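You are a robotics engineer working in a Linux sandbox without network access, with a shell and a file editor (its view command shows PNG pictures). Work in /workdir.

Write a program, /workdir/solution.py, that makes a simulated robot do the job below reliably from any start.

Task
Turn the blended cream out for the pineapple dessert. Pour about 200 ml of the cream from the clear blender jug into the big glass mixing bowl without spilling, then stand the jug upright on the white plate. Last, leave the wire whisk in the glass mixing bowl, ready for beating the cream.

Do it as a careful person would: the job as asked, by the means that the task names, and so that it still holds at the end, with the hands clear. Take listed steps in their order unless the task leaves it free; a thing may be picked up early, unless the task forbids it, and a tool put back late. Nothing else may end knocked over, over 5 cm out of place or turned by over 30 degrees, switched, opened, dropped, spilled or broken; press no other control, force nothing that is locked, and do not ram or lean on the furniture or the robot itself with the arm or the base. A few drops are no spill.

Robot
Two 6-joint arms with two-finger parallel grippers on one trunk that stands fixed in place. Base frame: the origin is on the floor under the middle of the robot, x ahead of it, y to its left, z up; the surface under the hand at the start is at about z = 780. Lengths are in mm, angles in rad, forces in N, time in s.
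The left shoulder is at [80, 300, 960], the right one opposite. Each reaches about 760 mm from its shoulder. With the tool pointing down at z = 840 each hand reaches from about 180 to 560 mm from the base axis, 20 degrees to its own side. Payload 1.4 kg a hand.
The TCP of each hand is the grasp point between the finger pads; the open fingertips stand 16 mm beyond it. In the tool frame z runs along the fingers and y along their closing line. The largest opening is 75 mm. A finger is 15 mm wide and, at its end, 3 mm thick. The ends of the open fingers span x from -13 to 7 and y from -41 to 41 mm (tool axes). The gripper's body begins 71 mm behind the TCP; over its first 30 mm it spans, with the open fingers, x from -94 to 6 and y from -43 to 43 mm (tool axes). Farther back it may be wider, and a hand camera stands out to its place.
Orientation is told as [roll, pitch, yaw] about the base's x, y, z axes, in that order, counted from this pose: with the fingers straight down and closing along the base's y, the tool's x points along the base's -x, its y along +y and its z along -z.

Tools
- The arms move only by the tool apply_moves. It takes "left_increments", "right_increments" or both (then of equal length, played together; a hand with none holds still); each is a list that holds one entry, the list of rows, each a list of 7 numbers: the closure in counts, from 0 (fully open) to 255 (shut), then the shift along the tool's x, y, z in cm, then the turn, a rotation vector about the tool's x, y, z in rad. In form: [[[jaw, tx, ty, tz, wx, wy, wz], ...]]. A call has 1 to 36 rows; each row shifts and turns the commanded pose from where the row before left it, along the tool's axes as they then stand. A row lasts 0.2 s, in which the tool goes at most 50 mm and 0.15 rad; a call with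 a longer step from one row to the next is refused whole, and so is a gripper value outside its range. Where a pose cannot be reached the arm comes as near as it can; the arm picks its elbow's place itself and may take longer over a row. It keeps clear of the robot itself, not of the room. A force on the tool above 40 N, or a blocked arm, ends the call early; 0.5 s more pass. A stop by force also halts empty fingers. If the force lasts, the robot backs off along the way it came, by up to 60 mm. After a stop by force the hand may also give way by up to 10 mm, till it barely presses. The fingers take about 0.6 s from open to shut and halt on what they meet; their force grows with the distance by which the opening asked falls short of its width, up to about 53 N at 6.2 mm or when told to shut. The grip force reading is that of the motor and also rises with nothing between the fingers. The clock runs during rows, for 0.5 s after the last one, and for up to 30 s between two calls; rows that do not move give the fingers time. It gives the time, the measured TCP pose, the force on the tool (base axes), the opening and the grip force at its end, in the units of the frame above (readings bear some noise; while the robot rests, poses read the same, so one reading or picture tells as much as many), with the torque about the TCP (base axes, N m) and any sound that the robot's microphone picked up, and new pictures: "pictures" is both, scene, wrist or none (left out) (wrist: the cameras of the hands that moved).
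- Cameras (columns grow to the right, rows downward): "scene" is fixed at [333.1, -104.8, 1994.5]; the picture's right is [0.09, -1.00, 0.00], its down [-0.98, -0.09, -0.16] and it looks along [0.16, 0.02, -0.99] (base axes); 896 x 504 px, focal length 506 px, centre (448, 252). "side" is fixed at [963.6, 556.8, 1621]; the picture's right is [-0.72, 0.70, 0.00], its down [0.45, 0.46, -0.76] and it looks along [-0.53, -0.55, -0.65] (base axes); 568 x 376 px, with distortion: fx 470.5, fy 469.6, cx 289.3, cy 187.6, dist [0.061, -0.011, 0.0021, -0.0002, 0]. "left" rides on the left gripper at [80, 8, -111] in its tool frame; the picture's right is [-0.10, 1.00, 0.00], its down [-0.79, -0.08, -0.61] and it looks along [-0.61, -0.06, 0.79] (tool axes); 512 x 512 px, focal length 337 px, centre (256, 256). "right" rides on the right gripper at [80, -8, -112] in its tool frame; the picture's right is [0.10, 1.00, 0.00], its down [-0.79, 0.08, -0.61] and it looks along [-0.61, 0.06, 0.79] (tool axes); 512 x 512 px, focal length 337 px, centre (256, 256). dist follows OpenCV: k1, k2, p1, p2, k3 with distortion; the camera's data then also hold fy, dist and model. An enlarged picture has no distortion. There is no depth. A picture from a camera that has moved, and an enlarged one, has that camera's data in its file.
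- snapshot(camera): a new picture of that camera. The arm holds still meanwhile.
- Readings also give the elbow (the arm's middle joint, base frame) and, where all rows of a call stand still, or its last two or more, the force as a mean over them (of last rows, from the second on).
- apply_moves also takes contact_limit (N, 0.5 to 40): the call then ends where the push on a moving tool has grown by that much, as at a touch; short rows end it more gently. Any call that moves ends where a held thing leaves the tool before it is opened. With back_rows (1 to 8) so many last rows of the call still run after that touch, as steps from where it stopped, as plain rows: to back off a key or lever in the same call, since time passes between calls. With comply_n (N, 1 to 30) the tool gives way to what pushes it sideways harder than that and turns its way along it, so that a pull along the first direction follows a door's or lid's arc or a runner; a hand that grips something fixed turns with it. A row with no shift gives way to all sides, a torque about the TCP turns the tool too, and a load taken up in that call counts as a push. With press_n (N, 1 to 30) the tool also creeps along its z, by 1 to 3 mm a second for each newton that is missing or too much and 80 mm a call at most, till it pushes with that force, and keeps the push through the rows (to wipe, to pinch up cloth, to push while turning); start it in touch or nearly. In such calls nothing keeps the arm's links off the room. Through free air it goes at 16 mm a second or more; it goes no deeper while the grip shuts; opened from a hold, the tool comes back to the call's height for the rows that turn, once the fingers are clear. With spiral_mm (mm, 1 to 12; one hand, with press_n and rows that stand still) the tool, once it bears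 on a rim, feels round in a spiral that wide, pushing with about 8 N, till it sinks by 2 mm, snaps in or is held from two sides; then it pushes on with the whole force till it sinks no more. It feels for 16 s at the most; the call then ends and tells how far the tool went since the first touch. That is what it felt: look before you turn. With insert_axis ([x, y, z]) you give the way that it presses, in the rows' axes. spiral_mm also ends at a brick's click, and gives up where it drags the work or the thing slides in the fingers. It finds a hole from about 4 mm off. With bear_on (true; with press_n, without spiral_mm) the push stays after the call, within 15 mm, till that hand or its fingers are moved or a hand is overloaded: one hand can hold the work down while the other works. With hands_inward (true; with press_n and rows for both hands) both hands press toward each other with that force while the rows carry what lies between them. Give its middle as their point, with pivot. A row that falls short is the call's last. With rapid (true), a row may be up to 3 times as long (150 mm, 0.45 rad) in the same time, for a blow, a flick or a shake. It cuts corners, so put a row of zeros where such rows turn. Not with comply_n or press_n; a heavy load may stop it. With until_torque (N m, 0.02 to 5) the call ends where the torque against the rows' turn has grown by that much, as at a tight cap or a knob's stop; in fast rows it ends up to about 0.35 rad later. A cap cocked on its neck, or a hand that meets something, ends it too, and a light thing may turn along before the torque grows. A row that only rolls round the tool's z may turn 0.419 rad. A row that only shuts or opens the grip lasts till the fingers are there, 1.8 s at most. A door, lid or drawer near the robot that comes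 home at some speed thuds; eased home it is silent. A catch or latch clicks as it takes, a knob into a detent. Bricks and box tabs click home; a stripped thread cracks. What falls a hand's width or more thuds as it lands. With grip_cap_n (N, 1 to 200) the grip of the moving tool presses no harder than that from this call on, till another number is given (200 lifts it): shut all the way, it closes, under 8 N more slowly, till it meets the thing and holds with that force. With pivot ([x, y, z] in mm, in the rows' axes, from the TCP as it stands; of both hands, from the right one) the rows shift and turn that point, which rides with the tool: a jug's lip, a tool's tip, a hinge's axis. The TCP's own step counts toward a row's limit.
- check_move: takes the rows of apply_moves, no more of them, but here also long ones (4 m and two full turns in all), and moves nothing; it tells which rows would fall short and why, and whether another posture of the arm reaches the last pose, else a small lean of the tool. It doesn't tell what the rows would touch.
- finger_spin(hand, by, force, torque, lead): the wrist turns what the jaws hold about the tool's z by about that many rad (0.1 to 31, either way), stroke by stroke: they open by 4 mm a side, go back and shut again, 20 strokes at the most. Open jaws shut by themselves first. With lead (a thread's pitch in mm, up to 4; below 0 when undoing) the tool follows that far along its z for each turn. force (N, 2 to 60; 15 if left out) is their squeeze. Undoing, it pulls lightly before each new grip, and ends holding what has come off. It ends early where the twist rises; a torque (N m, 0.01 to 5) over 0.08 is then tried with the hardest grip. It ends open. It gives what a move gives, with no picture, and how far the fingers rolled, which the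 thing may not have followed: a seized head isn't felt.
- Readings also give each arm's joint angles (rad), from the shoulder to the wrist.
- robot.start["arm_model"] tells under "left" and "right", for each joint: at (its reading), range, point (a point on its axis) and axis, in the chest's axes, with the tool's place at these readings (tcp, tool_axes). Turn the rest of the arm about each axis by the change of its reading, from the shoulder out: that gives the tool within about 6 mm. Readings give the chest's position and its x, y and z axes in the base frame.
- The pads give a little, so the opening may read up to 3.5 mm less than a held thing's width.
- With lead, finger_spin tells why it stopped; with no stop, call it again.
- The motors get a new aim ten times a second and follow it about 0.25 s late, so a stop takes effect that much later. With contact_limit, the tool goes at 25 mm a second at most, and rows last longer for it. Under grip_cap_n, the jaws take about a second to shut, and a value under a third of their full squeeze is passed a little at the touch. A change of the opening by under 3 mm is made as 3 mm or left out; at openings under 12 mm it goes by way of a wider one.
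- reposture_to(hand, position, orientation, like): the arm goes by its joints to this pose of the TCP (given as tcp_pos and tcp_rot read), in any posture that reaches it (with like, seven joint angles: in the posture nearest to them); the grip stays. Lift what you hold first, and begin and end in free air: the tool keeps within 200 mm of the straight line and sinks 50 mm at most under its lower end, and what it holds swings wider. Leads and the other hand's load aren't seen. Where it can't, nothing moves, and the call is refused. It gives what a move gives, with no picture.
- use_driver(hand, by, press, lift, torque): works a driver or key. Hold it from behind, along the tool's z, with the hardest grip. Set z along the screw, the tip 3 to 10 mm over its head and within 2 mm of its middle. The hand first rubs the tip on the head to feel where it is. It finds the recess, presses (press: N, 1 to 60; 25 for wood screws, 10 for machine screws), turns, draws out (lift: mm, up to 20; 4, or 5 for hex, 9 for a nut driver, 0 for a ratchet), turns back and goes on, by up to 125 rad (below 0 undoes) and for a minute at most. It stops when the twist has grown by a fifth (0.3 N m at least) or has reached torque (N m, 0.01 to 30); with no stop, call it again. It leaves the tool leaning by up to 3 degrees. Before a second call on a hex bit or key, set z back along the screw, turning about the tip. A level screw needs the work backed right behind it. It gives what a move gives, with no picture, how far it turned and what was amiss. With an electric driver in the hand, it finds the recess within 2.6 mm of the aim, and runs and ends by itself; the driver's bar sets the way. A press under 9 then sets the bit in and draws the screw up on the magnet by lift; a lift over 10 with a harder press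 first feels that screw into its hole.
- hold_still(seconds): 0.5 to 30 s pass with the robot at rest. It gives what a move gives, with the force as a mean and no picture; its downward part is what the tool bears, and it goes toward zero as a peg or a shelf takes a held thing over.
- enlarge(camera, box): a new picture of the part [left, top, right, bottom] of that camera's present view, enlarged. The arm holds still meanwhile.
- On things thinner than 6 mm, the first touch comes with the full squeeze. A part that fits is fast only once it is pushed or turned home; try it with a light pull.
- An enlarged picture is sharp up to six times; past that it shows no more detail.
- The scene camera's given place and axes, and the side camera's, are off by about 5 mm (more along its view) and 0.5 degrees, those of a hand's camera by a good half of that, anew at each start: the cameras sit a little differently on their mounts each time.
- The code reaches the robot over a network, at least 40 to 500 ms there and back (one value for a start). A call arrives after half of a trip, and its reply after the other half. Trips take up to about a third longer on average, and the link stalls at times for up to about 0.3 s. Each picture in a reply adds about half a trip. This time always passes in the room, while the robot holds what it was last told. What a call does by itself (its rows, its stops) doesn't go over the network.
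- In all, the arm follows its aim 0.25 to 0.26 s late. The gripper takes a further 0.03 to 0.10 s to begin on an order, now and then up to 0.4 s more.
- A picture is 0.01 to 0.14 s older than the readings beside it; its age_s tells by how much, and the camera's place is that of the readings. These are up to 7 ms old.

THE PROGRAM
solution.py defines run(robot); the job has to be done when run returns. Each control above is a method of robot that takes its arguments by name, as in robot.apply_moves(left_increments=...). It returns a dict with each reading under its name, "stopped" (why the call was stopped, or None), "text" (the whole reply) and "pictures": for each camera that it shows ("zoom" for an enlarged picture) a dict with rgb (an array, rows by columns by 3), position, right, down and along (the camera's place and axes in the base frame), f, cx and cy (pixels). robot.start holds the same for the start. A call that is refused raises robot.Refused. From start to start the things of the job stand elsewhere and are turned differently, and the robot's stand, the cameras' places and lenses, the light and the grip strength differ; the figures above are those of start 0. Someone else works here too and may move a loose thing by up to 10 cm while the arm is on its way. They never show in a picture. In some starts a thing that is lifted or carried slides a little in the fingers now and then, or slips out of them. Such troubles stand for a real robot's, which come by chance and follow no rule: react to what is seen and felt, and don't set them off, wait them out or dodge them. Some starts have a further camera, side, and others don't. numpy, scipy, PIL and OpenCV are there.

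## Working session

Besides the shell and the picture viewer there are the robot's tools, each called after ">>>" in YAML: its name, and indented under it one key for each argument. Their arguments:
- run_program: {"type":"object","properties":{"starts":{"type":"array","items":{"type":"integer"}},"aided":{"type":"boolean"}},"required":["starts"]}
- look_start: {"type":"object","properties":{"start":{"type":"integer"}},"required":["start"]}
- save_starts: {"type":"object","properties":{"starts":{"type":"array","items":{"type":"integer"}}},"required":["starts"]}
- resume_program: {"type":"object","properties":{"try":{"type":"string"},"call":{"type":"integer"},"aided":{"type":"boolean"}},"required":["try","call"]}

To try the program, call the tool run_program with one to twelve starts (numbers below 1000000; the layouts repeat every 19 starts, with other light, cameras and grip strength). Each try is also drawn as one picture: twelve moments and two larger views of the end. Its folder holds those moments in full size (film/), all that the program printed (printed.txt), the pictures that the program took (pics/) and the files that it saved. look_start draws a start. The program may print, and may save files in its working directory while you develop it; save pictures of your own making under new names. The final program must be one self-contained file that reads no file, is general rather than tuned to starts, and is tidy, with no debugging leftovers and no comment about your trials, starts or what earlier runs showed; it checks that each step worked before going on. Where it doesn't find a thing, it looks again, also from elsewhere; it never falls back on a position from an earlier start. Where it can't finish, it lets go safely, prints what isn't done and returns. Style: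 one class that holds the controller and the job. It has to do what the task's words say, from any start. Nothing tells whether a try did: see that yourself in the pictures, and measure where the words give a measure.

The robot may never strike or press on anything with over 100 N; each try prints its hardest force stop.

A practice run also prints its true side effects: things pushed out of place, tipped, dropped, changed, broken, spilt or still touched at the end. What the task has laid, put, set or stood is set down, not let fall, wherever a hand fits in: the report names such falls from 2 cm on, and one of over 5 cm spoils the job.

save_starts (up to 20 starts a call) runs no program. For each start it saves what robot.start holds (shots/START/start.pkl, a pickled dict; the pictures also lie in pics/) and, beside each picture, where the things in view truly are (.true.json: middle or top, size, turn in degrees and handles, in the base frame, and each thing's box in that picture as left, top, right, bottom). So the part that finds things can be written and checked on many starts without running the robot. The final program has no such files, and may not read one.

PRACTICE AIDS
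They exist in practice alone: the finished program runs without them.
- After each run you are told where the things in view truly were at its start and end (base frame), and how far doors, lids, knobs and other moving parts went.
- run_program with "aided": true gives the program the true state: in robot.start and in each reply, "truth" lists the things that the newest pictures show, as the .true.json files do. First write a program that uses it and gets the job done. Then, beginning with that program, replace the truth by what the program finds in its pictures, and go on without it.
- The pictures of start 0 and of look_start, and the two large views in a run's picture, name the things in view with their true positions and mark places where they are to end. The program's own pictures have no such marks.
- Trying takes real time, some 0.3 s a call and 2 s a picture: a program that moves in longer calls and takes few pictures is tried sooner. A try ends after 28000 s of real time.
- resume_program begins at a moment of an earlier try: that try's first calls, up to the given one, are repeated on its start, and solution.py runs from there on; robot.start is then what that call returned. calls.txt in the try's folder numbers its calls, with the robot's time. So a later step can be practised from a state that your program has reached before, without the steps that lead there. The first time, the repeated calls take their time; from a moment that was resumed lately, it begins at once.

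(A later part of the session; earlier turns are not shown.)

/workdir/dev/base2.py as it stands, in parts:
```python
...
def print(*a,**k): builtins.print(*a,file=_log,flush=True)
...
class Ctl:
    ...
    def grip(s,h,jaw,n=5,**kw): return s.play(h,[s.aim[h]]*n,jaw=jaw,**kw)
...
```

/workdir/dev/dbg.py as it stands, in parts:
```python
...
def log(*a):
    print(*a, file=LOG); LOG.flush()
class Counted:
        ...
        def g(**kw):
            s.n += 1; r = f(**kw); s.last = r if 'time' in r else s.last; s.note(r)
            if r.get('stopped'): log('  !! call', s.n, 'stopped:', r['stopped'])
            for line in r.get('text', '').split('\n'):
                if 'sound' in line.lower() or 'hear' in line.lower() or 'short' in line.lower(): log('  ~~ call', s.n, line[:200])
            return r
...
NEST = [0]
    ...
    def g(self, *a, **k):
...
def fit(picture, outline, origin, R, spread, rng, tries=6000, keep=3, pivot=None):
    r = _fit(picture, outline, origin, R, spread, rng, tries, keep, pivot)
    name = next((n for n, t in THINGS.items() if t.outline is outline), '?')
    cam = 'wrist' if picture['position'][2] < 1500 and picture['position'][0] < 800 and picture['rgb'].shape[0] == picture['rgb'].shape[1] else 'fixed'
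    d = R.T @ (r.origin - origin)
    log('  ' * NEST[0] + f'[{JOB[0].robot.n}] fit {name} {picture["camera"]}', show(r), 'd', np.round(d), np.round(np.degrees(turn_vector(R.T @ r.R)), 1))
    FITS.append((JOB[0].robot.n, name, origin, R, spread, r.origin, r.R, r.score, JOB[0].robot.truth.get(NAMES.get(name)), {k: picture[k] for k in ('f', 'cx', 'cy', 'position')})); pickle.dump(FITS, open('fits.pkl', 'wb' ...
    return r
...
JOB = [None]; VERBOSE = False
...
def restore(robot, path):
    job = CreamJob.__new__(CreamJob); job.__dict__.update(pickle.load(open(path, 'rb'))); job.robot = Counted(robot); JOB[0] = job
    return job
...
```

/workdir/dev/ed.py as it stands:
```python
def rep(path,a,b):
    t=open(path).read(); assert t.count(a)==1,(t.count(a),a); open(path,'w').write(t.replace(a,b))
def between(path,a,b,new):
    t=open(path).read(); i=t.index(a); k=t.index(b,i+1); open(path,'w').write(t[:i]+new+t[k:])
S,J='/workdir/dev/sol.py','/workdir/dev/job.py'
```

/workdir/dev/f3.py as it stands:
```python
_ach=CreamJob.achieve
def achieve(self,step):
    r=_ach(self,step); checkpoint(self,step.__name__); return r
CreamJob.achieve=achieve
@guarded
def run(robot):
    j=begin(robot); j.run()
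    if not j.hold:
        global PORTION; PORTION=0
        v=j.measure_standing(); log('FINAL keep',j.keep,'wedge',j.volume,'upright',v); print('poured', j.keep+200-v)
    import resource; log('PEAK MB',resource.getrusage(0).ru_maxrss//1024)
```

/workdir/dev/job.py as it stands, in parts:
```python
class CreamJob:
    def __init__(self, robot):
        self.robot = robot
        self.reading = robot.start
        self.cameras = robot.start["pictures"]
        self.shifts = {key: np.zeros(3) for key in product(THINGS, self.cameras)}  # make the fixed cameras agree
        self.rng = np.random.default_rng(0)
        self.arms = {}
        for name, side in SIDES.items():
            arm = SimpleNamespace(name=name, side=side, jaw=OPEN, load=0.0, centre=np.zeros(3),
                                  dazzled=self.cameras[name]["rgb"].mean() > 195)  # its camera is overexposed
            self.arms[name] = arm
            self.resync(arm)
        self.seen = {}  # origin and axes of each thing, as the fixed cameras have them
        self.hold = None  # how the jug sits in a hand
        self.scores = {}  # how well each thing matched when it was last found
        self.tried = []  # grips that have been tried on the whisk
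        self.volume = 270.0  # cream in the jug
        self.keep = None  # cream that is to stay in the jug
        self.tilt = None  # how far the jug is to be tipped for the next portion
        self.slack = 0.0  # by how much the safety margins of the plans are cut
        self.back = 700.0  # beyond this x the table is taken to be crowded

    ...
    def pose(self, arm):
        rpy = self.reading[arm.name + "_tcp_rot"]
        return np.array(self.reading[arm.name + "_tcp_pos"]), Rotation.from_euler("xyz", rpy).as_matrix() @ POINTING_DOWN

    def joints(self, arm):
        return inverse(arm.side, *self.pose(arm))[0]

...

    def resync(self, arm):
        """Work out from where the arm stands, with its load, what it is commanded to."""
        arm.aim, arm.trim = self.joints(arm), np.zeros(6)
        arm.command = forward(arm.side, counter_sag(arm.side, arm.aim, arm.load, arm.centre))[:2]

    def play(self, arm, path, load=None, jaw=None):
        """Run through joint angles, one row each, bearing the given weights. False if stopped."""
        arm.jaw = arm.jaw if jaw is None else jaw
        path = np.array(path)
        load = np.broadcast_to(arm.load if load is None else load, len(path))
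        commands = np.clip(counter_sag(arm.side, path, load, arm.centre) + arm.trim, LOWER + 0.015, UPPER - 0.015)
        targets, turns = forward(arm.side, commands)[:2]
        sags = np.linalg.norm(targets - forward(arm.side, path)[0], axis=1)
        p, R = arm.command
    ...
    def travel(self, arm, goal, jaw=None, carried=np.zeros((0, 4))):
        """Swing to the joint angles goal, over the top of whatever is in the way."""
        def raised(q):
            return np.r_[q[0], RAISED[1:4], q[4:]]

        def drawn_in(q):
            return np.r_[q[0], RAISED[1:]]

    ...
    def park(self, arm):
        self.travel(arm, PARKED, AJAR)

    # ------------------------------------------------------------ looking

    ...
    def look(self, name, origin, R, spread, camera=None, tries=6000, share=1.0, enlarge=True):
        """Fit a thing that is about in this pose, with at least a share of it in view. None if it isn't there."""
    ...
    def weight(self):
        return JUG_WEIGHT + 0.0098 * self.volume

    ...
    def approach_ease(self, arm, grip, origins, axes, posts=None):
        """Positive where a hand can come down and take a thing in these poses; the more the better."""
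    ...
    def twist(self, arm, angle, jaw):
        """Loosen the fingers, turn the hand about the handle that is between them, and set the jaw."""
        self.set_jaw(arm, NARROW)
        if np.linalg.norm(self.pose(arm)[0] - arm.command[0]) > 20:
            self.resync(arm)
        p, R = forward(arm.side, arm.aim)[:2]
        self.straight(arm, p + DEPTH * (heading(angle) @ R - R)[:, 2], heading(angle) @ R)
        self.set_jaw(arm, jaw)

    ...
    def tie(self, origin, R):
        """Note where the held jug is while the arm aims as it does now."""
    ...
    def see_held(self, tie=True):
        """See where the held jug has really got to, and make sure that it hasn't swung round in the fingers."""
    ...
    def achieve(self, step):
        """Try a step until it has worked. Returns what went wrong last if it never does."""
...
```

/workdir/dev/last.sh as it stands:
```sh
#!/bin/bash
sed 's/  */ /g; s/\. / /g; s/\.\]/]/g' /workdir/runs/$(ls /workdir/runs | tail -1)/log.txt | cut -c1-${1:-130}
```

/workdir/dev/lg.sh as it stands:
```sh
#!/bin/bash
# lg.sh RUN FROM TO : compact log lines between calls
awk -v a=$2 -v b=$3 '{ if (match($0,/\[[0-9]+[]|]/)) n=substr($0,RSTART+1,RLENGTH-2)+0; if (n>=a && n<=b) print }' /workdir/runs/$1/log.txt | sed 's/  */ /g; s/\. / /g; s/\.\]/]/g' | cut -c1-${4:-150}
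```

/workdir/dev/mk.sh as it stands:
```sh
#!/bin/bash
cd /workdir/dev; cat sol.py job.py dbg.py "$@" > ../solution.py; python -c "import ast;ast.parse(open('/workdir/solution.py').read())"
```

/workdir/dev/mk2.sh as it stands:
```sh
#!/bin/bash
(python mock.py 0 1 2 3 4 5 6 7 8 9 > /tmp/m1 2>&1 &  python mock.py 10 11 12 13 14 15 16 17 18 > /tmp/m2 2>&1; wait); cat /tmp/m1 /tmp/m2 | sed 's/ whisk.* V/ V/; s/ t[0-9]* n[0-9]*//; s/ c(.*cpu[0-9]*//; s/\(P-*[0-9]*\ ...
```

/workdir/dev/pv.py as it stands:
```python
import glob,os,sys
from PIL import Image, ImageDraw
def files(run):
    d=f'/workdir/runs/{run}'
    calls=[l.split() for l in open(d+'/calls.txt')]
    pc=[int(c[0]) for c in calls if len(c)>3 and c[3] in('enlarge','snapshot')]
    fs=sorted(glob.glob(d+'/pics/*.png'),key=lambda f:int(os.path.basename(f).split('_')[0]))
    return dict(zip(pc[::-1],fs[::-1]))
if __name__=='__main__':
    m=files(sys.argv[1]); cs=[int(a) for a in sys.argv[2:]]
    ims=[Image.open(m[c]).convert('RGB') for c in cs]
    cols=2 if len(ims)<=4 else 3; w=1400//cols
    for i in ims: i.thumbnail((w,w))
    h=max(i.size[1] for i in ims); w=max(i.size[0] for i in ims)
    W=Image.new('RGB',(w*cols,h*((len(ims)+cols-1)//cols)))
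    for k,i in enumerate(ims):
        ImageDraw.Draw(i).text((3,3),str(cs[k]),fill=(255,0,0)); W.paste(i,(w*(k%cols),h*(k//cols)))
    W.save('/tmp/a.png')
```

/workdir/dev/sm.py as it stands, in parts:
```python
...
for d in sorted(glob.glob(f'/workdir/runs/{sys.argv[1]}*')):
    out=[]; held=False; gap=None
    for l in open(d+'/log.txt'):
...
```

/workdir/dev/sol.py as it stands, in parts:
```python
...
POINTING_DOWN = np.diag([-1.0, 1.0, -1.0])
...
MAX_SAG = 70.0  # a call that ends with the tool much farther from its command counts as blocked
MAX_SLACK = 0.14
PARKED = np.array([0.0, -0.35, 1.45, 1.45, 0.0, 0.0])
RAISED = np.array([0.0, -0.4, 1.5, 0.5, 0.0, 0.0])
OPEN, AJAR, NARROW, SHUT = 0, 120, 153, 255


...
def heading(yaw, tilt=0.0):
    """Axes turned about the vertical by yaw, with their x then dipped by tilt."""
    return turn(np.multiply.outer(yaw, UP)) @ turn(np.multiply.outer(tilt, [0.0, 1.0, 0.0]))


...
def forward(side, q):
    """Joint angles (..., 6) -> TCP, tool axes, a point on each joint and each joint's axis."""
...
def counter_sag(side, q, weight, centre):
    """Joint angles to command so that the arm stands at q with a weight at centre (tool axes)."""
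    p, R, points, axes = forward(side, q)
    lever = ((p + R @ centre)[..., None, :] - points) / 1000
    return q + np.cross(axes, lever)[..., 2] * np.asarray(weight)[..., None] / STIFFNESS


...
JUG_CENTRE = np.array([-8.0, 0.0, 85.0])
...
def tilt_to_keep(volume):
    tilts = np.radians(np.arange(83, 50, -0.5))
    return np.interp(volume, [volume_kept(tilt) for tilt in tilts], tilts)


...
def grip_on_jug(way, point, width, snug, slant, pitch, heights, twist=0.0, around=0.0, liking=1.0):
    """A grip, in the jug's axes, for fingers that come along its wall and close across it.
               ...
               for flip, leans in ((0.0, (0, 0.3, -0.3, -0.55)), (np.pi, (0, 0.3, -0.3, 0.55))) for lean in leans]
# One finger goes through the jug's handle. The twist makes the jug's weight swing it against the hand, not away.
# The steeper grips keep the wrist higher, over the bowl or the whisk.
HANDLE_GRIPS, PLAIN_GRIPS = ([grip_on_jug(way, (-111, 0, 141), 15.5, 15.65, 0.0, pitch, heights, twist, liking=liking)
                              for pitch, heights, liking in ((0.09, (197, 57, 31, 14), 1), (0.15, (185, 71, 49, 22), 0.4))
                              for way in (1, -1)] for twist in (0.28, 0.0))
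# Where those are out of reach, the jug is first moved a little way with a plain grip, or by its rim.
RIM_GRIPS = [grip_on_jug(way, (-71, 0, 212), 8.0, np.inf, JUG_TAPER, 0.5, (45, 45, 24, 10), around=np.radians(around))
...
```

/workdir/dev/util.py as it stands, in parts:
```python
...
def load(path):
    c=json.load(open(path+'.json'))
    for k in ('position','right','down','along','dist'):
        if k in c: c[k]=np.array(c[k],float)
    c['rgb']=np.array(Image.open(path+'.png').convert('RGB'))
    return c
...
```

View /workdir/runs/062_start2017/film.png

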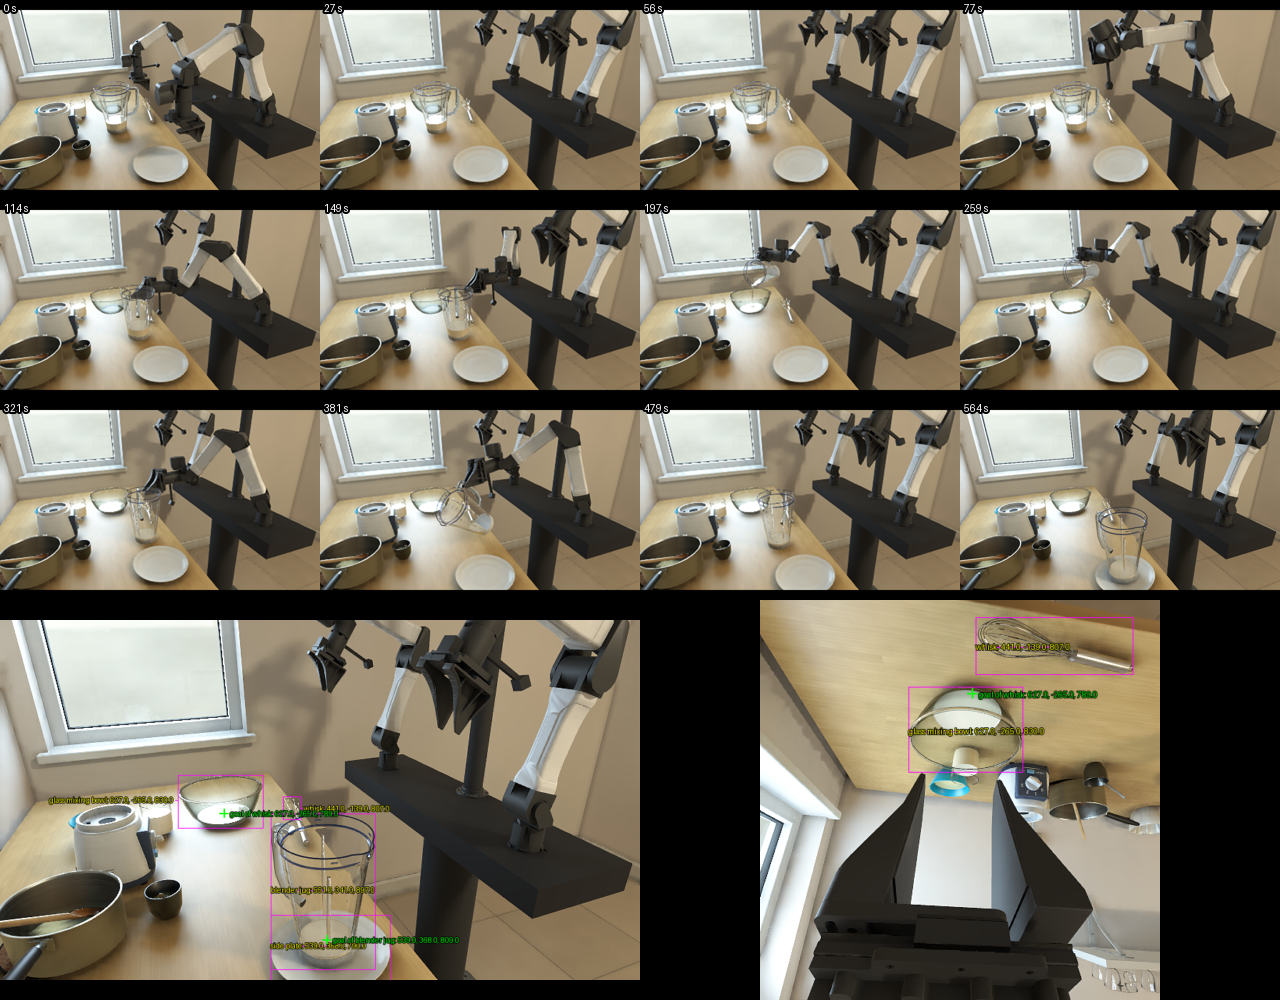

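```bash
cd /workdir/dev; ./lg.sh 044_start58 36 62 150 | grep -v "near jug\|scan\|bowl side\|fit plate" | sed 's/ F .*//' | tail -22; ls ../runs/044_start58/*.pkl
```

```text
 [40] fit whisk side (445 -61 800 y89.9 t-4.0 s-0.2) 0.530 d [ 1 -0 -0] [-0.2 0.2 0.1]
 [40|72s] take_jug right STEEP_GRIPS0
 [40|72s] reach_for right STEEP_GRIPS0
 [42] fit jug side (643 -48 778 y-5.2 t0.5 s-0.1) 0.441 d [-1 -1 -2] [-0.1 0.5 -0.1]
 [45] right at [523 -76 979] err [ 1 -1 -3] [ 0.1 0.2 -0.1] lag 3 gap 40.0
 [47] right at [525 -57 958] err [-3 -1 6] [ 0.1 -0.1 -0.1] lag 5 gap 40.0
 [48] right at [530 -36 930] err [-0 0 1] [-0.1 -0.1 0.1] lag 4 gap 40.0
 [49] right at [533 -20 924] err [-0 -1 -1] [-0.1 -0.1 0 ] lag 4 gap 40.0
 reach_for -> True
 [50] right at [537 -20 926] err [ 5 -2 2] [-0.1 -1.9 -0.6] lag 7 gap 14.8
 [51] fit jug scene (639 -47 781 y-5.8 t1.2 s-0.1) 0.485 d [-5 -1 1] [-0.1 1.2 -0.7]
 fetch_jug -> [415 -193 899 y-55.0 t57.3]
 [51|104s] carry [415 -193 899 y-55.0 t57.3]
 [52] right at [ 464 -227 1085] err [ 2 0 10] [-1.8 -2.7 0.1] lag 37 gap 15.2
 [53] fit jug scene (381 -188 917 y-40.2 t61.5 s-4.2) 0.138 d [-28 -26 -10] [-14.8 3.7 3.9]
 [54] fit jug side (379 -191 917 y-49.2 t64.7 s-2.9) 0.136 d [-28 -28 -10] [-6.5 7.2 0.3]
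 [55] fit jug scene (389 -180 915 y-21.8 t59.7 s12.8) 0.392 d [-27 -13 -13] [-21.7 6 27.9]
 [58|113s] pour_to -0.96 1.35
 [59] right at [ 493 -250 1070] err [ 4 -2 -1] [-1.7 -0.3 0.5] lag 69 gap 15.2
 [60] fit jug scene (417 -180 909 y-54.0 t66.8 s2.5) 0.408 d [ 4 9 -7] [0.1 1.6 2.6]
 [61] right at [ 488 -253 1075] err [ 1 -0 -5] [-1 0.2 0.4] lag 72 gap 15.2
 [62] fit jug scene (409 -184 917 y-55.3 t67.4 s-0.6) 0.409 d [-1 0 -7] [ 0.1 0.9 -0.7]
../runs/044_start58/ck_place_jug.pkl
../runs/044_start58/ck_place_whisk.pkl
../runs/044_start58/ck_pour_cream.pkl
../runs/044_start58/ck_survey.pkl
../runs/044_start58/fits.pkl
```

```bash
cd /workdir/dev; cat > f5.py <<'EOF'
@guarded
def run(robot):
    j=restore(robot,'/workdir/runs/044_start58/ck_survey.pkl')
    j.reading=robot.start
    old=pickle.load(open('/workdir/runs/044_start58/ck_pour_cream.pkl','rb')); j.keep=old['keep']; j.volume=j.keep+200; j.tilt=tilt_to_keep(j.keep)-.02
    l=j.arms['left']; l.jaw=AJAR; l.load=0.0; j.resync(l)
    arm=j.arms['right']; arm.jaw=SHUT; g=PLAIN_GRIPS[2]; arm.load=j.weight(); arm.centre=g.axes.T@(JUG_CENTRE-g.point); j.resync(arm)
    j.hold=hold=SimpleNamespace(arm=arm,nominal=g,standing=False,loose=False,score=0.45,home=np.array([639.,-47,780,-.1,0]))
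    j.tie(np.array([415.,-193,899]),heading(np.radians(-55),1.0))
    try: j.see_held()
    except RuntimeError as e: log(e)
    log(j.achieve(j.pour_cream)); log(j.achieve(j.place_jug))
EOF
./mk.sh f5.py
```

```text
(no output)
```

>>> resume_program:
  try: "044_start58"
  call: 52

```text
start 58: the program ran to its end; ended at 410 s after 123 calls; force stops 0; side effects: none; picture: runs/063_start58/film.png
truly, at the start (base frame, mm): blender jug middle [624.0, -42.0, 891.0], turned -5.0 degrees; glass mixing bowl middle [563.0, -398.0, 830.0], turned -176.0 degrees; side plate middle [494.0, 236.0, 790.0], turned -89.0 degrees; whisk middle [446.0, -65.0, 807.0], turned 89.0 degrees; filler cap middle [765.0, 450.0, 801.0], turned -70.0 degrees; blender lid middle [765.0, 450.0, 792.0], turned -70.0 degrees; drinking glass middle [808.0, -240.0, 826.0], turned -90.0 degrees; teaspoon middle [792.0, 174.0, 834.0], turned -75.0 degrees; small black cup middle [798.0, 145.0, 808.0], turned -90.0 degrees
truly, at the end (base frame, mm): blender jug middle [466.0, 233.0, 897.0], turned 12.0 degrees; glass mixing bowl middle [563.0, -398.0, 830.0], turned -176.0 degrees; side plate middle [494.0, 236.0, 790.0], turned -89.0 degrees; whisk middle [446.0, -65.0, 807.0], turned 89.0 degrees
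truly, parts that move: blender speed dial turns from 0 (shut) to 135 (open) degrees: 0 at the start, 0 to 0 on the way, 0 at the end; pulse button slides from 0 (shut) to 3 (open) mm: -0 at the start, -0 to -0 on the way, -0 at the end; jug safety pin slides from 0 (shut) to 5 (open) mm: -0 at the start, -0 to -0 on the way, -0 at the end
```

```bash
cd /workdir/dev; ./last.sh 150 | awk '/see_swung$/{s=1} /see_swung ->/{s=0} !s' | sed 's/ F .*//' | head -22; python sm.py 063 5
```

```text
[1] fit jug scene (381 -189 917 y-40.4 t61.3 s-4.2) 0.144 d [-28 -26 -10] [-14.7 3.5 3.8]
[2] fit jug side (378 -190 919 y-49.2 t64.6 s-3.1) 0.124 d [-29 -29 -9] [-6.6 7.1 0.2]
 see_swung -> (389 -180 914 y-21.4 t59.6 s13.4) 0.425
the jug has swung round in the fingers
[5|113s] pour_cream
 [5|113s] fetch_jug pouring_goal
 [5|113s] right_jug
 [5|113s] carry [600 -125 897 y-110.0 t0.0]
 [6] right at [ 650 -14 1022] err [ -5 1 -32] [0.1 6 0.9] lag 87 gap 15.2
 [6|134s] tie_hanging
 see_swung -> (570 -93 861 y-75.8 t14.1 s-24.1) 0.407
 tie_hanging -> [82.3, -25.82, 15.75]
 [10] right at [601 -24 957] err [ -6 -1 -18] [ 1.6 3.4 -0.7] lag 19 gap 15.2
 [10|152s] tie_hanging
 see_swung -> (576 -115 791 y-69.5 t9.0 s-11.8) 0.454
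 tie_hanging -> [42.0, -13.17, 18.24]
 [14] right at [559 -11 949] err [-6 -2 -6] [ 2.2 2.3 -1.7] lag 9 gap 15.2
 [14|169s] tie_hanging
 see_swung -> (560 -105 786 y-65.9 t5.9 s-6.1) 0.469
 tie_hanging -> [22.85, -8.42, 13.58]
 [18] right at [534 -5 940] err [-8 -4 1] [ 2.2 1.6 -2.7] lag 9 gap 15.2
 [18|188s] tie_hanging
063_start58 C g15.2 [7 s0.39 d14,9,1 r2,-2,6] [7 s0.39 d14,18,-4 r4,-0,10] [7 s0.39 d8,-8,-1 r3,-4,-9] [7 s0.39 d19,16,-2 r4,-3,7] [7 s0.39 d-1,28,3 r5,-2,9] [8 s0.35 d2,17,-1 r6,-2,-4] [8 s0.33 d1,22,-22 r1,1,12] [8 s0.32 d2,27,-15 r3,-2,8] [8 s0.35 d-18,17,-6 r4,4,6] [8 s0.35 d4,25,-11 r5,-0,10] [8 s0.34 d-7,-29,11 r-8,2,-7] [11 s0.42 d8,0,-4 r1,-1,10] [11 s0.43 d7,-11,-3 r-1,0,8] [11 s0.43 d11,12,-4 r2,-1,5] [11 s0.42 d8,5,-0 r2,-3,14] [11 s0.43 d-13,11,2 r2,2,8] [11 s0.41 d-28,8,7 r0,3,11] [12 s0.34 d2,-11,-1 r-4,-0,7] [12 s0.33 d-18,-23,17 r-4,4,7] [12 s0.34 d-5,-19,-3 r-6,1,-1] [12 s0.32 d5,18,-21 r2,0,15] [12 s0.33 d-7,22,-12 r5,2,11] [12 s0.31 d9,25,-27 r2,-2,14] [12 s0.32 d3,21,-19 r2,-0,20] [12 s0.31 d-4,-27,23 r-5,0,2] [15 s0.43 d5,8,1 r1,-1,9] [15 s0.41 d-29,7,7 r-1,2,14] [15 s0.42 d-20,5,5 r-1,3,8] [15 s0.42 d-8,2,4 r0,2,14] [15 s0.41 d-15,13,4 r4,-1,18] [15 s0.42 d-22,5,8 r2,6,4] [15 s0.41 d-30,12,10 r2,1,10] [15 s0.42 d-9,-9,-1 r-2,2,8] [15 s0.42 d-29,12,12 r3,6,7] [15 s0.42 d-22,11,8 r4,4,7] [16 s0.34 d-0,-6,-3 r-2,0,9] [16 s0.34 d-20,0,-4 r-0,6,3] [16 s0.33 d-26,-0,8 r0,7,3] [16 s0.34 d-15,-15,-9 r-5,5,2] [16 s0.33 d-7,-10,6 r-2,1,12] [16 s0.34 d-12,-14,-0 r-4,2,7] [16 s0.33 d-15,13,-6 r3,4,11] [19 s0.41 d-15,7,7 r0,-1,13] [19 s0.41 d-16,8,7 r2,-1,21] [19 s0.42 d18,-17,-4 r0,-2,-12] [19 s0.42 d-1,3,3 r-1,0,10] [19 s0.43 d-1,-1,1 r1,-0,6] [19 s0.42 d6,1,-1 r1,-5,5] [19 s0.42 d-8,15,5 r6,4,3] [19 s0.41 d-17,11,4 r2,-1,14] [20 s0.35 d2,20,4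 r6,-1,0] [20 s0.33 d-0,7,-25 r0,1,7] [20 s0.34 d-13,12,12 r4,4,-6] [20 s0.34 d-5,-26,-2 r-6,1,4] [20 s0.33 d-27,28,-22 r6,7,13] [20 s0.33 d-15,1,13 r2,4,17] [20 s0.34 d1,24,10 r8,-1,4] L21 <~~ call 30 right hand out of reach, approached as far as the arm can: > 
  T35:rightH0 C [51 s0.36 d-12,9,-11 r2,5,3] P P C g14.4 [102 s0.39 d9,8,34 r-2,-2,4] L109
```

```bash
cd /workdir/dev; sed -i 's/^        elif .fit jug. in l and held:/        elif "see_swung" in l: swung="->" not in l; out.append("SW") if swung else 0\n        elif "fit jug" in l and held and not swung:/; s/out=\[\]; held=False; gap=None/out=[]; held=False; gap=None; swung=False/' sm.py; ./lg.sh 063_start58 19 35 130 | awk '/see_swung$/{s=1} /see_swung ->/{s=0} !s' | sed 's/ F .*//' | head -24
```

```text
 [19] fit jug scene (554 -104 783 y-64.1 t2.5 s-3.0) 0.415 d [-15 7 7] [ 0.4 -1.4 13 ]
 [19] fit jug scene (554 -104 783 y-64.2 t2.5 s-3.0) 0.410 d [-16 8 7] [ 1.8 -0.7 20.9]
 [19] fit jug scene (554 -103 783 y-64.2 t2.5 s-3.0) 0.419 d [ 18 -17 -4] [ 0 -1.9 -11.5]
 [19] fit jug scene (554 -104 783 y-64.2 t2.5 s-3.0) 0.425 d [-1 3 3] [-1.3 0.1 9.7]
 [19] fit jug scene (554 -104 783 y-64.2 t2.5 s-3.0) 0.426 d [-1 -1 1] [ 1.4 -0.3 6 ]
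 [19] fit jug scene (554 -103 783 y-64.2 t2.5 s-3.0) 0.426 d [ 3 -9 -4] [ 0.3 -0.5 -0.7]
 [19] fit jug scene (554 -103 783 y-64.2 t2.5 s-3.0) 0.425 d [ 6 1 -1] [ 1 -4.6 5.1]
 [19] fit jug scene (554 -103 783 y-64.2 t2.4 s-3.0) 0.427 d [-7 10 5] [2.7 1.8 3.3]
 [19] fit jug scene (554 -103 783 y-64.2 t2.5 s-3.0) 0.424 d [-8 15 5] [6.2 3.5 3.1]
 [19] fit jug scene (554 -104 783 y-64.1 t2.4 s-3.0) 0.415 d [-17 11 4] [ 1.8 -1 14 ]
 [19] fit jug scene (554 -103 783 y-64.2 t2.5 s-3.0) 0.428 d [7 6 3] [ 2.5 -2.8 3.1]
 [19] fit jug scene (554 -103 783 y-64.2 t2.5 s-3.0) 0.424 d [ 4 1 -8] [1.9 2.1 4.8]
 [20] fit jug side (577 -100 766 y-65.8 t1.1 s2.3) 0.347 d [ 2 20 4] [ 6.1 -0.8 0.3]
 [20] fit jug side (551 -103 780 y-64.6 t2.7 s-4.1) 0.332 d [ -0 7 -25] [0.3 0.9 7.1]
 [20] fit jug side (578 -100 766 y-65.4 t0.8 s2.3) 0.338 d [-13 12 12] [ 4.1 3.8 -6.2]
 [20] fit jug side (552 -103 778 y-64.4 t2.8 s-4.0) 0.345 d [ -5 -26 -2] [-6.5 1.4 4.3]
 [20] fit jug side (552 -104 778 y-64.5 t2.6 s-4.1) 0.350 d [-10 -11 -12] [-4.1 2.7 0.1]
 [20] fit jug side (551 -104 780 y-64.7 t2.7 s-4.2) 0.329 d [-27 28 -22] [ 5.8 6.7 13.4]
 [20] fit jug side (578 -100 765 y-65.6 t0.9 s2.3) 0.331 d [-15 1 13] [ 1.8 3.9 17.2]
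 [20] fit jug side (552 -104 778 y-64.5 t2.5 s-4.0) 0.354 d [-8 8 0] [1.7 1.8 2.9]
 [20] fit jug side (577 -100 767 y-66.0 t1.0 s2.3) 0.341 d [ 1 24 10] [ 7.8 -1.2 3.5]
 [20] fit jug side (577 -100 765 y-65.8 t1.0 s2.2) 0.343 d [-12 10 11] [4 2.5 1.3]
 [20] fit jug side (552 -104 778 y-64.4 t2.5 s-4.1) 0.355 d [-12 2 -0] [1.5 2.9 3.6]
 [20] fit jug side (552 -104 778 y-64.6 t2.5 s-4.1) 0.354 d [ 7 4 -3] [ 1.5 -2.7 2.7]
```

```bash
cd /workdir/dev; ./lg.sh 063_start58 21 36 130 | sed 's/ F .*//' | head -20; python - <<'EOF'
t=open('dbg.py').read()
t=t.replace("    log('  ' * NEST[0] + f'[{JOB[0].robot.n}] fit","    if keep == 1: return r\n    log('  ' * NEST[0] + f'[{JOB[0].robot.n}] fit")
open('dbg.py','w').write(t)
EOF
```

```text
 [21] fit jug scene (554 -103 783 y-63.5 t2.7 s-3.0) 0.476 d [-1 -0 -0] [-0 0.3 0.7]
 see_swung -> (554 -103 783 y-63.5 t2.7 s-3.0) 0.476
 tie_hanging -> [10.75, -3.1, 6.88]
 [21|188s] let_go right PLAIN_GRIPS2
 [22] right at [525 -8 939] err [-9 -3 -1] [ 1.9 1.2 -2 ] lag 10 gap 15.6
 [23] right at [519 -0 933] err [-15 4 -7] [ 1.5 2.8 -0.1] lag 18 gap 30.4
 [24] right at [519 -0 933] err [-15 4 -7] [ 1.5 2.8 -0.1] lag 18 gap 30.4
 [25] right at [518 -1 932] err [-16 4 -9] [ 1.6 3.5 -0.2] lag 19 gap 39.6
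 [26] right at [503 8 927] err [-15 5 -19] [1.2 4.7 0.5] lag 25 gap 39.6
 [27] right at [488 16 952] err [-13 5 -17] [1.3 4.7 0.5] lag 22 gap 39.6
 [28] right at [473 24 984] err [-10 4 -15] [1.3 4.6 0.5] lag 19 gap 39.6
 ~~ call 30 right hand out of reach, approached as far as the arm can: row 5 (row 5: the arm can't take that pose from this postur
 [32] fit jug side (551 -102 777 y-63.9 t-0.1 s-0.3) 0.443 d [-10 -10 -3] [-0.3 -0.1 -0.3]
 [33] fit bowl side (561 -402 781 y-0.9 t0.2 s-0.2) 0.380 d [ 0 -0 1] [-0.2 0.2 -0.8]
 [34] fit plate side (492 231 780 y-0.8 t-0.0 s0.0) 0.747 d [ 0 -0 0] [ 0 -0 -0.8]
 [35] fit whisk side (446 -61 800 y90.0 t-4.1 s-0.1) 0.502 d [ 1 -0 -0] [-0.1 0.1 0.1]
 [35|216s] take_jug right HANDLE_GRIPS0
 [35|216s] reach_for right HANDLE_GRIPS0
```

```bash
cd /workdir/dev; ./lg.sh 063_start58 37 48 130 | grep "right at" | sed 's/ F .*//' | head -5; grep "~~" ../runs/063_start58/log.txt; grep -l "~~.*out of reach" ../runs/0[3-6]*/log.txt | wc -l; ls -d ../runs/0[3-6]* | wc -l
```

```text
 [38] right at [426 -30 981] err [-11 4 -3] [2 3.2 0.5] lag 12 gap 39.6
 [40] right at [444 -11 946] err [-15 3 -8] [1.7 3.6 0.2] lag 17 gap 39.6
 [42] right at [474 -2 931] err [-8 3 -5] [0.9 1.3 0.2] lag 22 gap 39.6
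 [43] right at [497 4 919] err [-2 1 -3] [ 1.1 1.1 -0.4] lag 22 gap 39.6
 [44] right at [515 13 921] err [-0 2 3] [ 2 0 -0.1] lag 20 gap 39.6
  ~~ call 30 right hand out of reach, approached as far as the arm can: row 5 (row 5: the arm can't take that pose from this posture; short by 5.0 mm and 0.0 rad)
4
91
```

```bash
cd /workdir/dev; cat > e29.py <<'EOF'
from ed import *
between(J,"    def resync(","    def play(",'''    def resync(self, arm, beyond=0.0):
        """Work out from where the arm stands, with its load, what it is commanded to, if it is so far off that."""
        if np.linalg.norm(self.pose(arm)[0] - arm.command[0]) >= beyond:
            arm.aim, arm.trim = self.joints(arm), np.zeros(6)
            arm.command = forward(arm.side, counter_sag(arm.side, arm.aim, arm.load, arm.centre))[:2]

''')
rep(J,'''            self.arms[name] = arm
''','''            arm.command = self.pose(arm)
            self.arms[name] = arm
''')
rep(J,'''        if np.linalg.norm(self.pose(arm)[0] - arm.command[0]) > 20:
            self.resync(arm)
''','''        self.resync(arm, 20)
''')
rep(J,'''        self.travel(arm, PARKED, AJAR)
''','''        self.travel(arm, PARKED, AJAR)
        self.resync(arm, 12)
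''')
rep(S,"MAX_SLACK = 0.14\n","MAX_SLACK = 0.14  # how much of the margin to the joints' limits a plan may give up\n")
rep(S,"OPEN, AJAR, NARROW, SHUT = 0, 120, 153, 255\n","OPEN, AJAR, NARROW, SHUT = 0, 120, 153, 255  # closures for gaps of 75, 40, 30 and 0 mm\n")
EOF
python e29.py; cat sol.py job.py | awk 'length>120'
```

```text
                              for pitch, heights, liking in ((0.09, (197, 57, 31, 14), 1), (0.15, (185, 71, 49, 22), 0.4))
        return np.array(self.reading[arm.name + "_tcp_pos"]), Rotation.from_euler("xyz", rpy).as_matrix() @ POINTING_DOWN
        for stops in ([], [raised((start + goal) / 2)], [raised(start), raised(goal)], [drawn_in(start), drawn_in(goal)]):
                found = self.look("near jug", origin, R, [6, 6, 6, 0.02, 0.02, 0.02], arm.name, 12000, 0.75 * share, False)
        merit *= self.approach_ease(arm, grip, origins, axes, rim).clip(max=0.4) / (1 + np.abs((axes @ grip.axes)[:, 2, 1]))
```

```bash
cd /workdir/dev; cat > e30.py <<'EOF'
from ed import *
between(S,'# One finger goes through','# Where those are','''# One finger goes through the jug's handle. The twist makes the jug's weight swing it against the hand, not away.
# The steeper pitch keeps the wrist higher, over the bowl or the whisk.
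PITCHES = ((0.09, (197, 57, 31, 14), 1.0), (0.15, (185, 71, 49, 22), 0.4))
HANDLE_GRIPS, PLAIN_GRIPS = ([grip_on_jug(way, (-111, 0, 141), 15.5, 15.65, 0.0, pitch, heights, twist, liking=liking)
                              for pitch, heights, liking in PITCHES for way in (1, -1)] for twist in (0.28, 0.0))
''')
between(J,'        rpy = self.reading','    def joints(','''        turned = Rotation.from_euler("xyz", self.reading[arm.name + "_tcp_rot"]).as_matrix()
        return np.array(self.reading[arm.name + "_tcp_pos"]), turned @ POINTING_DOWN

''')
rep(J,'''        for stops in ([], [raised((start + goal) / 2)], [raised(start), raised(goal)], [drawn_in(start), drawn_in(goal)]):''','''        for stops in ([], [raised((start + goal) / 2)], map(raised, (start, goal)), map(drawn_in, (start, goal))):''')
rep(J,'''                found = self.look("near jug", origin, R, [6, 6, 6, 0.02, 0.02, 0.02], arm.name, 12000, 0.75 * share, False)''','''                spread = [6, 6, 6, 0.02, 0.02, 0.02]
                found = self.look("near jug", origin, R, spread, arm.name, 12000, 0.75 * share, enlarge=False)''')
rep(J,'''        merit *= self.approach_ease(arm, grip, origins, axes, rim).clip(max=0.4) / (1 + np.abs((axes @ grip.axes)[:, 2, 1]))''','''        merit *= self.approach_ease(arm, grip, origins, axes, rim).clip(max=0.4)
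        merit /= 1 + np.abs((axes @ grip.axes)[:, 2, 1])''')
EOF
python e30.py; cat sol.py job.py | awk 'length>120'; ./mk2.sh | grep -c "V7"; ./mk2.sh | grep "NP\|EXC\|Stop"; ./mk.sh f3.py; python -c "print([ (s,s%19) for s in range(3003,3021)])"
```

```text
19
[(3003, 1), (3004, 2), (3005, 3), (3006, 4), (3007, 5), (3008, 6), (3009, 7), (3010, 8), (3011, 9), (3012, 10), (3013, 11), (3014, 12), (3015, 13), (3016, 14), (3017, 15), (3018, 16), (3019, 17), (3020, 18)]
```

>>> run_program:
  starts: [58,3004,3005,3006,3008,3009,3013]

```text
start 58: the program ran to its end; ended at 434 s after 203 calls; force stops 0; side effects: none; picture: runs/064_start58/film.png
truly, at the start (base frame, mm): blender jug middle [624.0, -42.0, 891.0], turned -5.0 degrees; glass mixing bowl middle [563.0, -398.0, 830.0], turned -176.0 degrees; side plate middle [494.0, 236.0, 790.0], turned -89.0 degrees; whisk middle [446.0, -65.0, 807.0], turned 89.0 degrees; filler cap middle [765.0, 450.0, 801.0], turned -70.0 degrees; blender lid middle [765.0, 450.0, 792.0], turned -70.0 degrees; drinking glass middle [808.0, -240.0, 826.0], turned -90.0 degrees; teaspoon middle [792.0, 174.0, 834.0], turned -75.0 degrees; small black cup middle [798.0, 145.0, 808.0], turned -90.0 degrees
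truly, at the end (base frame, mm): blender jug middle [473.0, 220.0, 897.0], turned 15.0 degrees; glass mixing bowl middle [563.0, -398.0, 830.0], turned -176.0 degrees; side plate middle [494.0, 236.0, 790.0], turned -89.0 degrees; whisk middle [545.0, -448.0, 867.0], turned 66.0 degrees
truly, parts that move: blender speed dial turns from 0 (shut) to 135 (open) degrees: 0 at the start, 0 to 0 on the way, 0 at the end; pulse button slides from 0 (shut) to 3 (open) mm: -0 at the start, -0 to -0 on the way, -0 at the end; jug safety pin slides from 0 (shut) to 5 (open) mm: -0 at the start, -0 to -0 on the way, -0 at the end
The cream is poured, the jug stands on the plate and the whisk lies in the bowl.
poured 200.0

start 3004: the program ran to its end; ended at 454 s after 233 calls; force stops 0; side effects: none; picture: runs/064_start3004/film.png
truly, at the start (base frame, mm): blender jug middle [688.0, -39.0, 891.0], turned 9.0 degrees; glass mixing bowl middle [620.0, -270.0, 830.0], turned -90.0 degrees; side plate middle [570.0, 210.0, 790.0], turned -90.0 degrees; whisk middle [460.0, -80.0, 807.0], turned -90.0 degrees; drinking glass middle [808.0, -240.0, 826.0], turned -90.0 degrees; teaspoon middle [792.0, 174.0, 834.0], turned -75.0 degrees; small black cup middle [798.0, 145.0, 808.0], turned -90.0 degrees
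truly, at the end (base frame, mm): blender jug middle [570.0, 189.0, 897.0], turned 81.0 degrees; glass mixing bowl middle [620.0, -270.0, 830.0], turned -90.0 degrees; side plate middle [570.0, 210.0, 790.0], turned -90.0 degrees; whisk middle [625.0, -220.0, 869.0], turned -92.0 degrees
truly, parts that move: blender speed dial turns from 0 (shut) to 135 (open) degrees: 0 at the start, 0 to 0 on the way, 0 at the end; pulse button slides from 0 (shut) to 3 (open) mm: -0 at the start, -0 to -0 on the way, -0 at the end; jug safety pin slides from 0 (shut) to 5 (open) mm: -0 at the start, -0 to -0 on the way, -0 at the end
The cream is poured, the jug stands on the plate and the whisk lies in the bowl.
poured 196.0

start 3005: the program ran to its end; ended at 471 s after 246 calls; force stops 0; side effects: none; picture: runs/064_start3005/film.png
truly, at the start (base frame, mm): blender jug middle [618.0, -21.0, 891.0], turned -1.0 degrees; glass mixing bowl middle [627.0, -265.0, 830.0], turned -2.0 degrees; side plate middle [533.0, 309.0, 790.0], turned -178.0 degrees; whisk middle [441.0, -139.0, 807.0], turned -98.0 degrees; filler cap middle [765.0, 450.0, 801.0], turned -70.0 degrees; blender lid middle [765.0, 450.0, 792.0], turned -70.0 degrees; drinking glass middle [808.0, -240.0, 826.0], turned -90.0 degrees; teaspoon middle [792.0, 174.0, 834.0], turned -75.0 degrees; small black cup middle [798.0, 145.0, 808.0], turned -90.0 degrees
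truly, at the end (base frame, mm): blender jug middle [535.0, 281.0, 897.0], turned 111.0 degrees; glass mixing bowl middle [627.0, -265.0, 830.0], turned -2.0 degrees; side plate middle [533.0, 309.0, 790.0], turned -178.0 degrees; whisk middle [637.0, -316.0, 869.0], turned 99.0 degrees
truly, parts that move: blender speed dial turns from 0 (shut) to 135 (open) degrees: 0 at the start, 0 to 0 on the way, 0 at the end; pulse button slides from 0 (shut) to 3 (open) mm: -0 at the start, -0 to -0 on the way, -0 at the end
The cream is poured, the jug stands on the plate and the whisk lies in the bowl.
poured 195.0

start 3006: the program ran to its end; ended at 353 s after 185 calls; force stops 0; side effects: none; picture: runs/064_start3006/film.png
truly, at the start (base frame, mm): blender jug middle [624.0, -20.0, 891.0], turned 76.0 degrees; glass mixing bowl middle [550.0, -405.0, 830.0], turned 15.0 degrees; side plate middle [482.0, 248.0, 790.0], turned -104.0 degrees; whisk middle [410.0, -80.0, 807.0], turned -90.0 degrees; filler cap middle [715.0, 450.0, 801.0], turned -70.0 degrees; blender lid middle [715.0, 450.0, 792.0], turned -70.0 degrees; drinking glass middle [758.0, -240.0, 826.0], turned -90.0 degrees; teaspoon middle [742.0, 174.0, 834.0], turned -75.0 degrees; small black cup middle [748.0, 145.0, 808.0], turned -90.0 degrees; blender speed dial middle [757.0, -41.0, 857.0], turned to 0.0 degrees (shut 0.0, open 135.0)
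truly, at the end (base frame, mm): blender jug middle [481.0, 226.0, 897.0], turned 90.0 degrees; glass mixing bowl middle [550.0, -405.0, 830.0], turned 15.0 degrees; side plate middle [482.0, 248.0, 790.0], turned -104.0 degrees; whisk middle [554.0, -455.0, 870.0], turned 87.0 degrees
truly, parts that move: blender speed dial turns from 0 (shut) to 135 (open) degrees: 0 at the start, 0 to 0 on the way, 0 at the end; pulse button slides from 0 (shut) to 3 (open) mm: -0 at the start, -0 to -0 on the way, -0 at the end
The cream is poured, the jug stands on the plate and the whisk lies in the bowl.
poured 206.0

start 3008: the program ran to its end; ended at 319 s after 169 calls; force stops 0; side effects: none; picture: runs/064_start3008/film.png
truly, at the start (base frame, mm): blender jug middle [590.0, -31.0, 891.0], turned -66.0 degrees; glass mixing bowl middle [530.0, -377.0, 830.0], turned 166.0 degrees; side plate middle [481.0, 249.0, 790.0], turned 165.0 degrees; whisk middle [410.0, -80.0, 807.0], turned -90.0 degrees; filler cap middle [715.0, 450.0, 801.0], turned -70.0 degrees; blender lid middle [715.0, 450.0, 792.0], turned -70.0 degrees; drinking glass middle [758.0, -240.0, 826.0], turned -90.0 degrees; teaspoon middle [742.0, 174.0, 834.0], turned -75.0 degrees; small black cup middle [748.0, 145.0, 808.0], turned -90.0 degrees; blender speed dial middle [757.0, -41.0, 857.0], turned to 0.0 degrees (shut 0.0, open 135.0)
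truly, at the end (base frame, mm): blender jug middle [457.0, 237.0, 897.0], turned 15.0 degrees; glass mixing bowl middle [530.0, -377.0, 830.0], turned 166.0 degrees; side plate middle [481.0, 249.0, 790.0], turned 165.0 degrees; whisk middle [544.0, -424.0, 871.0], turned 109.0 degrees
truly, parts that move: blender speed dial turns from 0 (shut) to 135 (open) degrees: 0 at the start, 0 to 0 on the way, 0 at the end; pulse button slides from 0 (shut) to 3 (open) mm: -0 at the start, -0 to -0 on the way, -0 at the end
The cream is poured, the jug stands on the plate and the whisk lies in the bowl.
poured 209.0

start 3009: the program ran to its end; ended at 511 s after 266 calls; force stops 0; side effects: none; picture: runs/064_start3009/film.png
truly, at the start (base frame, mm): blender jug middle [649.0, 1.0, 891.0], turned -175.0 degrees; glass mixing bowl middle [629.0, -253.0, 830.0], turned 1.0 degrees; side plate middle [629.0, 239.0, 790.0], turned -169.0 degrees; whisk middle [445.0, -45.0, 807.0], turned 83.0 degrees; teaspoon middle [792.0, 224.0, 834.0], turned -75.0 degrees; small black cup middle [798.0, 195.0, 808.0], turned -90.0 degrees; filler cap middle [765.0, 500.0, 801.0], turned -70.0 degrees; blender lid middle [765.0, 500.0, 792.0], turned -70.0 degrees; drinking glass middle [808.0, -190.0, 826.0], turned -90.0 degrees
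truly, at the end (base frame, mm): blender jug middle [644.0, 219.0, 897.0], turned 126.0 degrees; glass mixing bowl middle [629.0, -253.0, 830.0], turned 1.0 degrees; side plate middle [629.0, 239.0, 790.0], turned -169.0 degrees; whisk middle [605.0, -301.0, 867.0], turned 64.0 degrees
truly, parts that move: blender speed dial turns from 0 (shut) to 135 (open) degrees: 0 at the start, 0 to 0 on the way, 0 at the end; pulse button slides from 0 (shut) to 3 (open) mm: -0 at the start, -0 to -0 on the way, -0 at the end
The cream is poured, the jug stands on the plate and the whisk lies in the bowl.
poured 190.0

start 3013: the program ran to its end; ended at 537 s after 232 calls; force stops 0; side effects: none; picture: runs/064_start3013/film.png
truly, at the start (base frame, mm): blender jug middle [680.0, 70.0, 891.0], turned 175.0 degrees; glass mixing bowl middle [620.0, -170.0, 830.0], turned -90.0 degrees; side plate middle [494.0, 347.0, 790.0], turned -74.0 degrees; whisk middle [460.0, 20.0, 807.0], turned -90.0 degrees; teaspoon middle [792.0, 274.0, 834.0], turned -75.0 degrees; small black cup middle [798.0, 245.0, 808.0], turned -90.0 degrees; drinking glass middle [808.0, -140.0, 826.0], turned -90.0 degrees; filler cap middle [765.0, 550.0, 801.0], turned -70.0 degrees
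truly, at the end (base frame, mm): blender jug middle [504.0, 365.0, 897.0], turned -103.0 degrees; glass mixing bowl middle [620.0, -170.0, 830.0], turned -90.0 degrees; side plate middle [494.0, 347.0, 790.0], turned -74.0 degrees; whisk middle [629.0, -119.0, 870.0], turned -97.0 degrees
truly, parts that move: blender speed dial turns from 0 (shut) to 135 (open) degrees: 0 at the start, 0 to 0 on the way, 0 at the end; pulse button slides from 0 (shut) to 3 (open) mm: -0 at the start, -0 to -0 on the way, -0 at the end; jug safety pin slides from 0 (shut) to 5 (open) mm: -0 at the start, -0 to -0 on the way, -0 at the end
The cream is poured, the jug stands on the plate and the whisk lies in the bowl.
poured 189.0
```

```bash
cd /workdir/dev; python sm.py 064 7 | cut -c1-420
```

```text
064_start3004 
  T40:leftH1 g15.9 g15.0 g14.5 C L61 
  T75:rightH1 C P P C L147 <!! call 174 stopped: stopped in row 11 (right hand): the held thing le> L174 <!! RAISED the whisk has slipped out of the fingers> L208
064_start3005 
  T40:leftH3 g15.4 g16.2 C g16.8 [56 s0.35 d1,-41,-19 r4,-1,-7] [60 s0.44 d3,2,5 r-0,0,-8] L60 
  T74:rightH1 g16.2 C g15.7 P P C L150 
  T166:leftH1 g15.1 C L193 L221
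064_start3006 
  T40:rightH1 g15.2 C P P P C L130 L160
064_start3008 
  T40:rightH2 g15.3 C P P C L112 L144
064_start3009 
  T40:leftRIM4 C L54 
  T68:rightH1 g16.8 g16.0 g15.0 C g14.5 [90 s0.37 d2,5,26 r1,-1,-5] P P C L141 
  T157:leftH1 g16.5 g15.5 C L181 <!! call 206 stopped: stopped in row 9 (right hand): the held thing lef> L206 <!! RAISED the whisk has slipped out of the fingers> L241
064_start3013 
  T40:leftRIM31 g7.5 C <!! call 52 stopped: stopped in row 9 (left hand): the held thing left > g0.0 L52 <~~ call 56 left hand out of reach, approached as far as the arm can: r> <!! RAISED the jug has slipped out of the fingers> 
  T68:leftRIM30 g8.6 C L85 
  T99:leftH0 g16.2 g15.5 C g14.7 [118 s0.23 d-4,-2,15 r3,8,1] P P g14.2 C [168 s0.27 d0,-12,27 r0,-3,4] L177 L207
064_start58 
  T40:rightPLAIN2 g14.4 C L57 
  T71:rightH0 g15.2 C P P C g14.4 L147 L178
```

```bash
cd /workdir/dev; ./lg.sh 064_start3005 49 62 150 | sed 's/ F .*//'; python pv.py 064_start3005 54 56 58 60
```

```text
 [49] left at [526 -30 922] err [-2 1 -1] [ 0 0.1 -0.2] lag 5 gap 40.0
 reach_for -> True
 [50] left at [531 -32 926] err [ 2 -1 3] [-0.4 -2.1 0.1] lag 7 gap 15.4
 [51] left at [530 -33 926] err [ 1 -1 3] [-0.4 -1.2 0.3] lag 7 gap 30.2
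 [52] left at [526 -35 926] err [-1 -3 3] [-0.6 -1.2 -0.1] lag 8 gap 30.2
 [53] left at [530 -34 926] err [ 4 -3 3] [-0.3 -2.6 -0.1] lag 8 gap 16.2
 [54] fit jug scene (632 -32 780 y1.7 t1.3 s-0.2) 0.285 d [-1 -6 -0] [-0.2 1.3 2.3]
 [54|97s] set_down [575 100 810 y100.0 t0.0]
 [54|97s] carry [575 100 810 y100.0 t0.0]
 [55] left at [613 -0 960] err [-0 1 4] [ 1.1 0.4 -0.6] lag 67 gap 16.8
 [56] fit jug scene (615 108 791 y93.3 t-0.8 s4.0) 0.350 d [ 1 -41 -19] [ 3.9 -1 -6.7]
 [57] left at [566 -9 968] err [ 2 -1 -9] [ 1.5 1.6 -0.8] lag 72 gap 16.8
 [58] fit jug scene (576 99 799 y92.3 t-0.7 s1.2) 0.416 d [ -1 -1 -11] [ 1.2 -0.7 -1 ]
 [59] left at [559 -5 949] err [-1 0 -9] [ 0.5 1.9 -0.5] lag 9 gap 16.8
 [60] fit jug scene (573 102 782 y84.0 t0.5 s-0.2) 0.443 d [3 2 5] [-0.2 0.5 -8.4]
 [60|114s] let_go left HANDLE_GRIPS3
 [61] left at [559 -5 948] err [ 0 0 -1] [ 0.1 0.3 -0.3] lag 1 gap 16.8
 [62] left at [559 -5 948] err [ 0 0 -1] [ 0.1 0.3 -0.2] lag 1 gap 29.6
```

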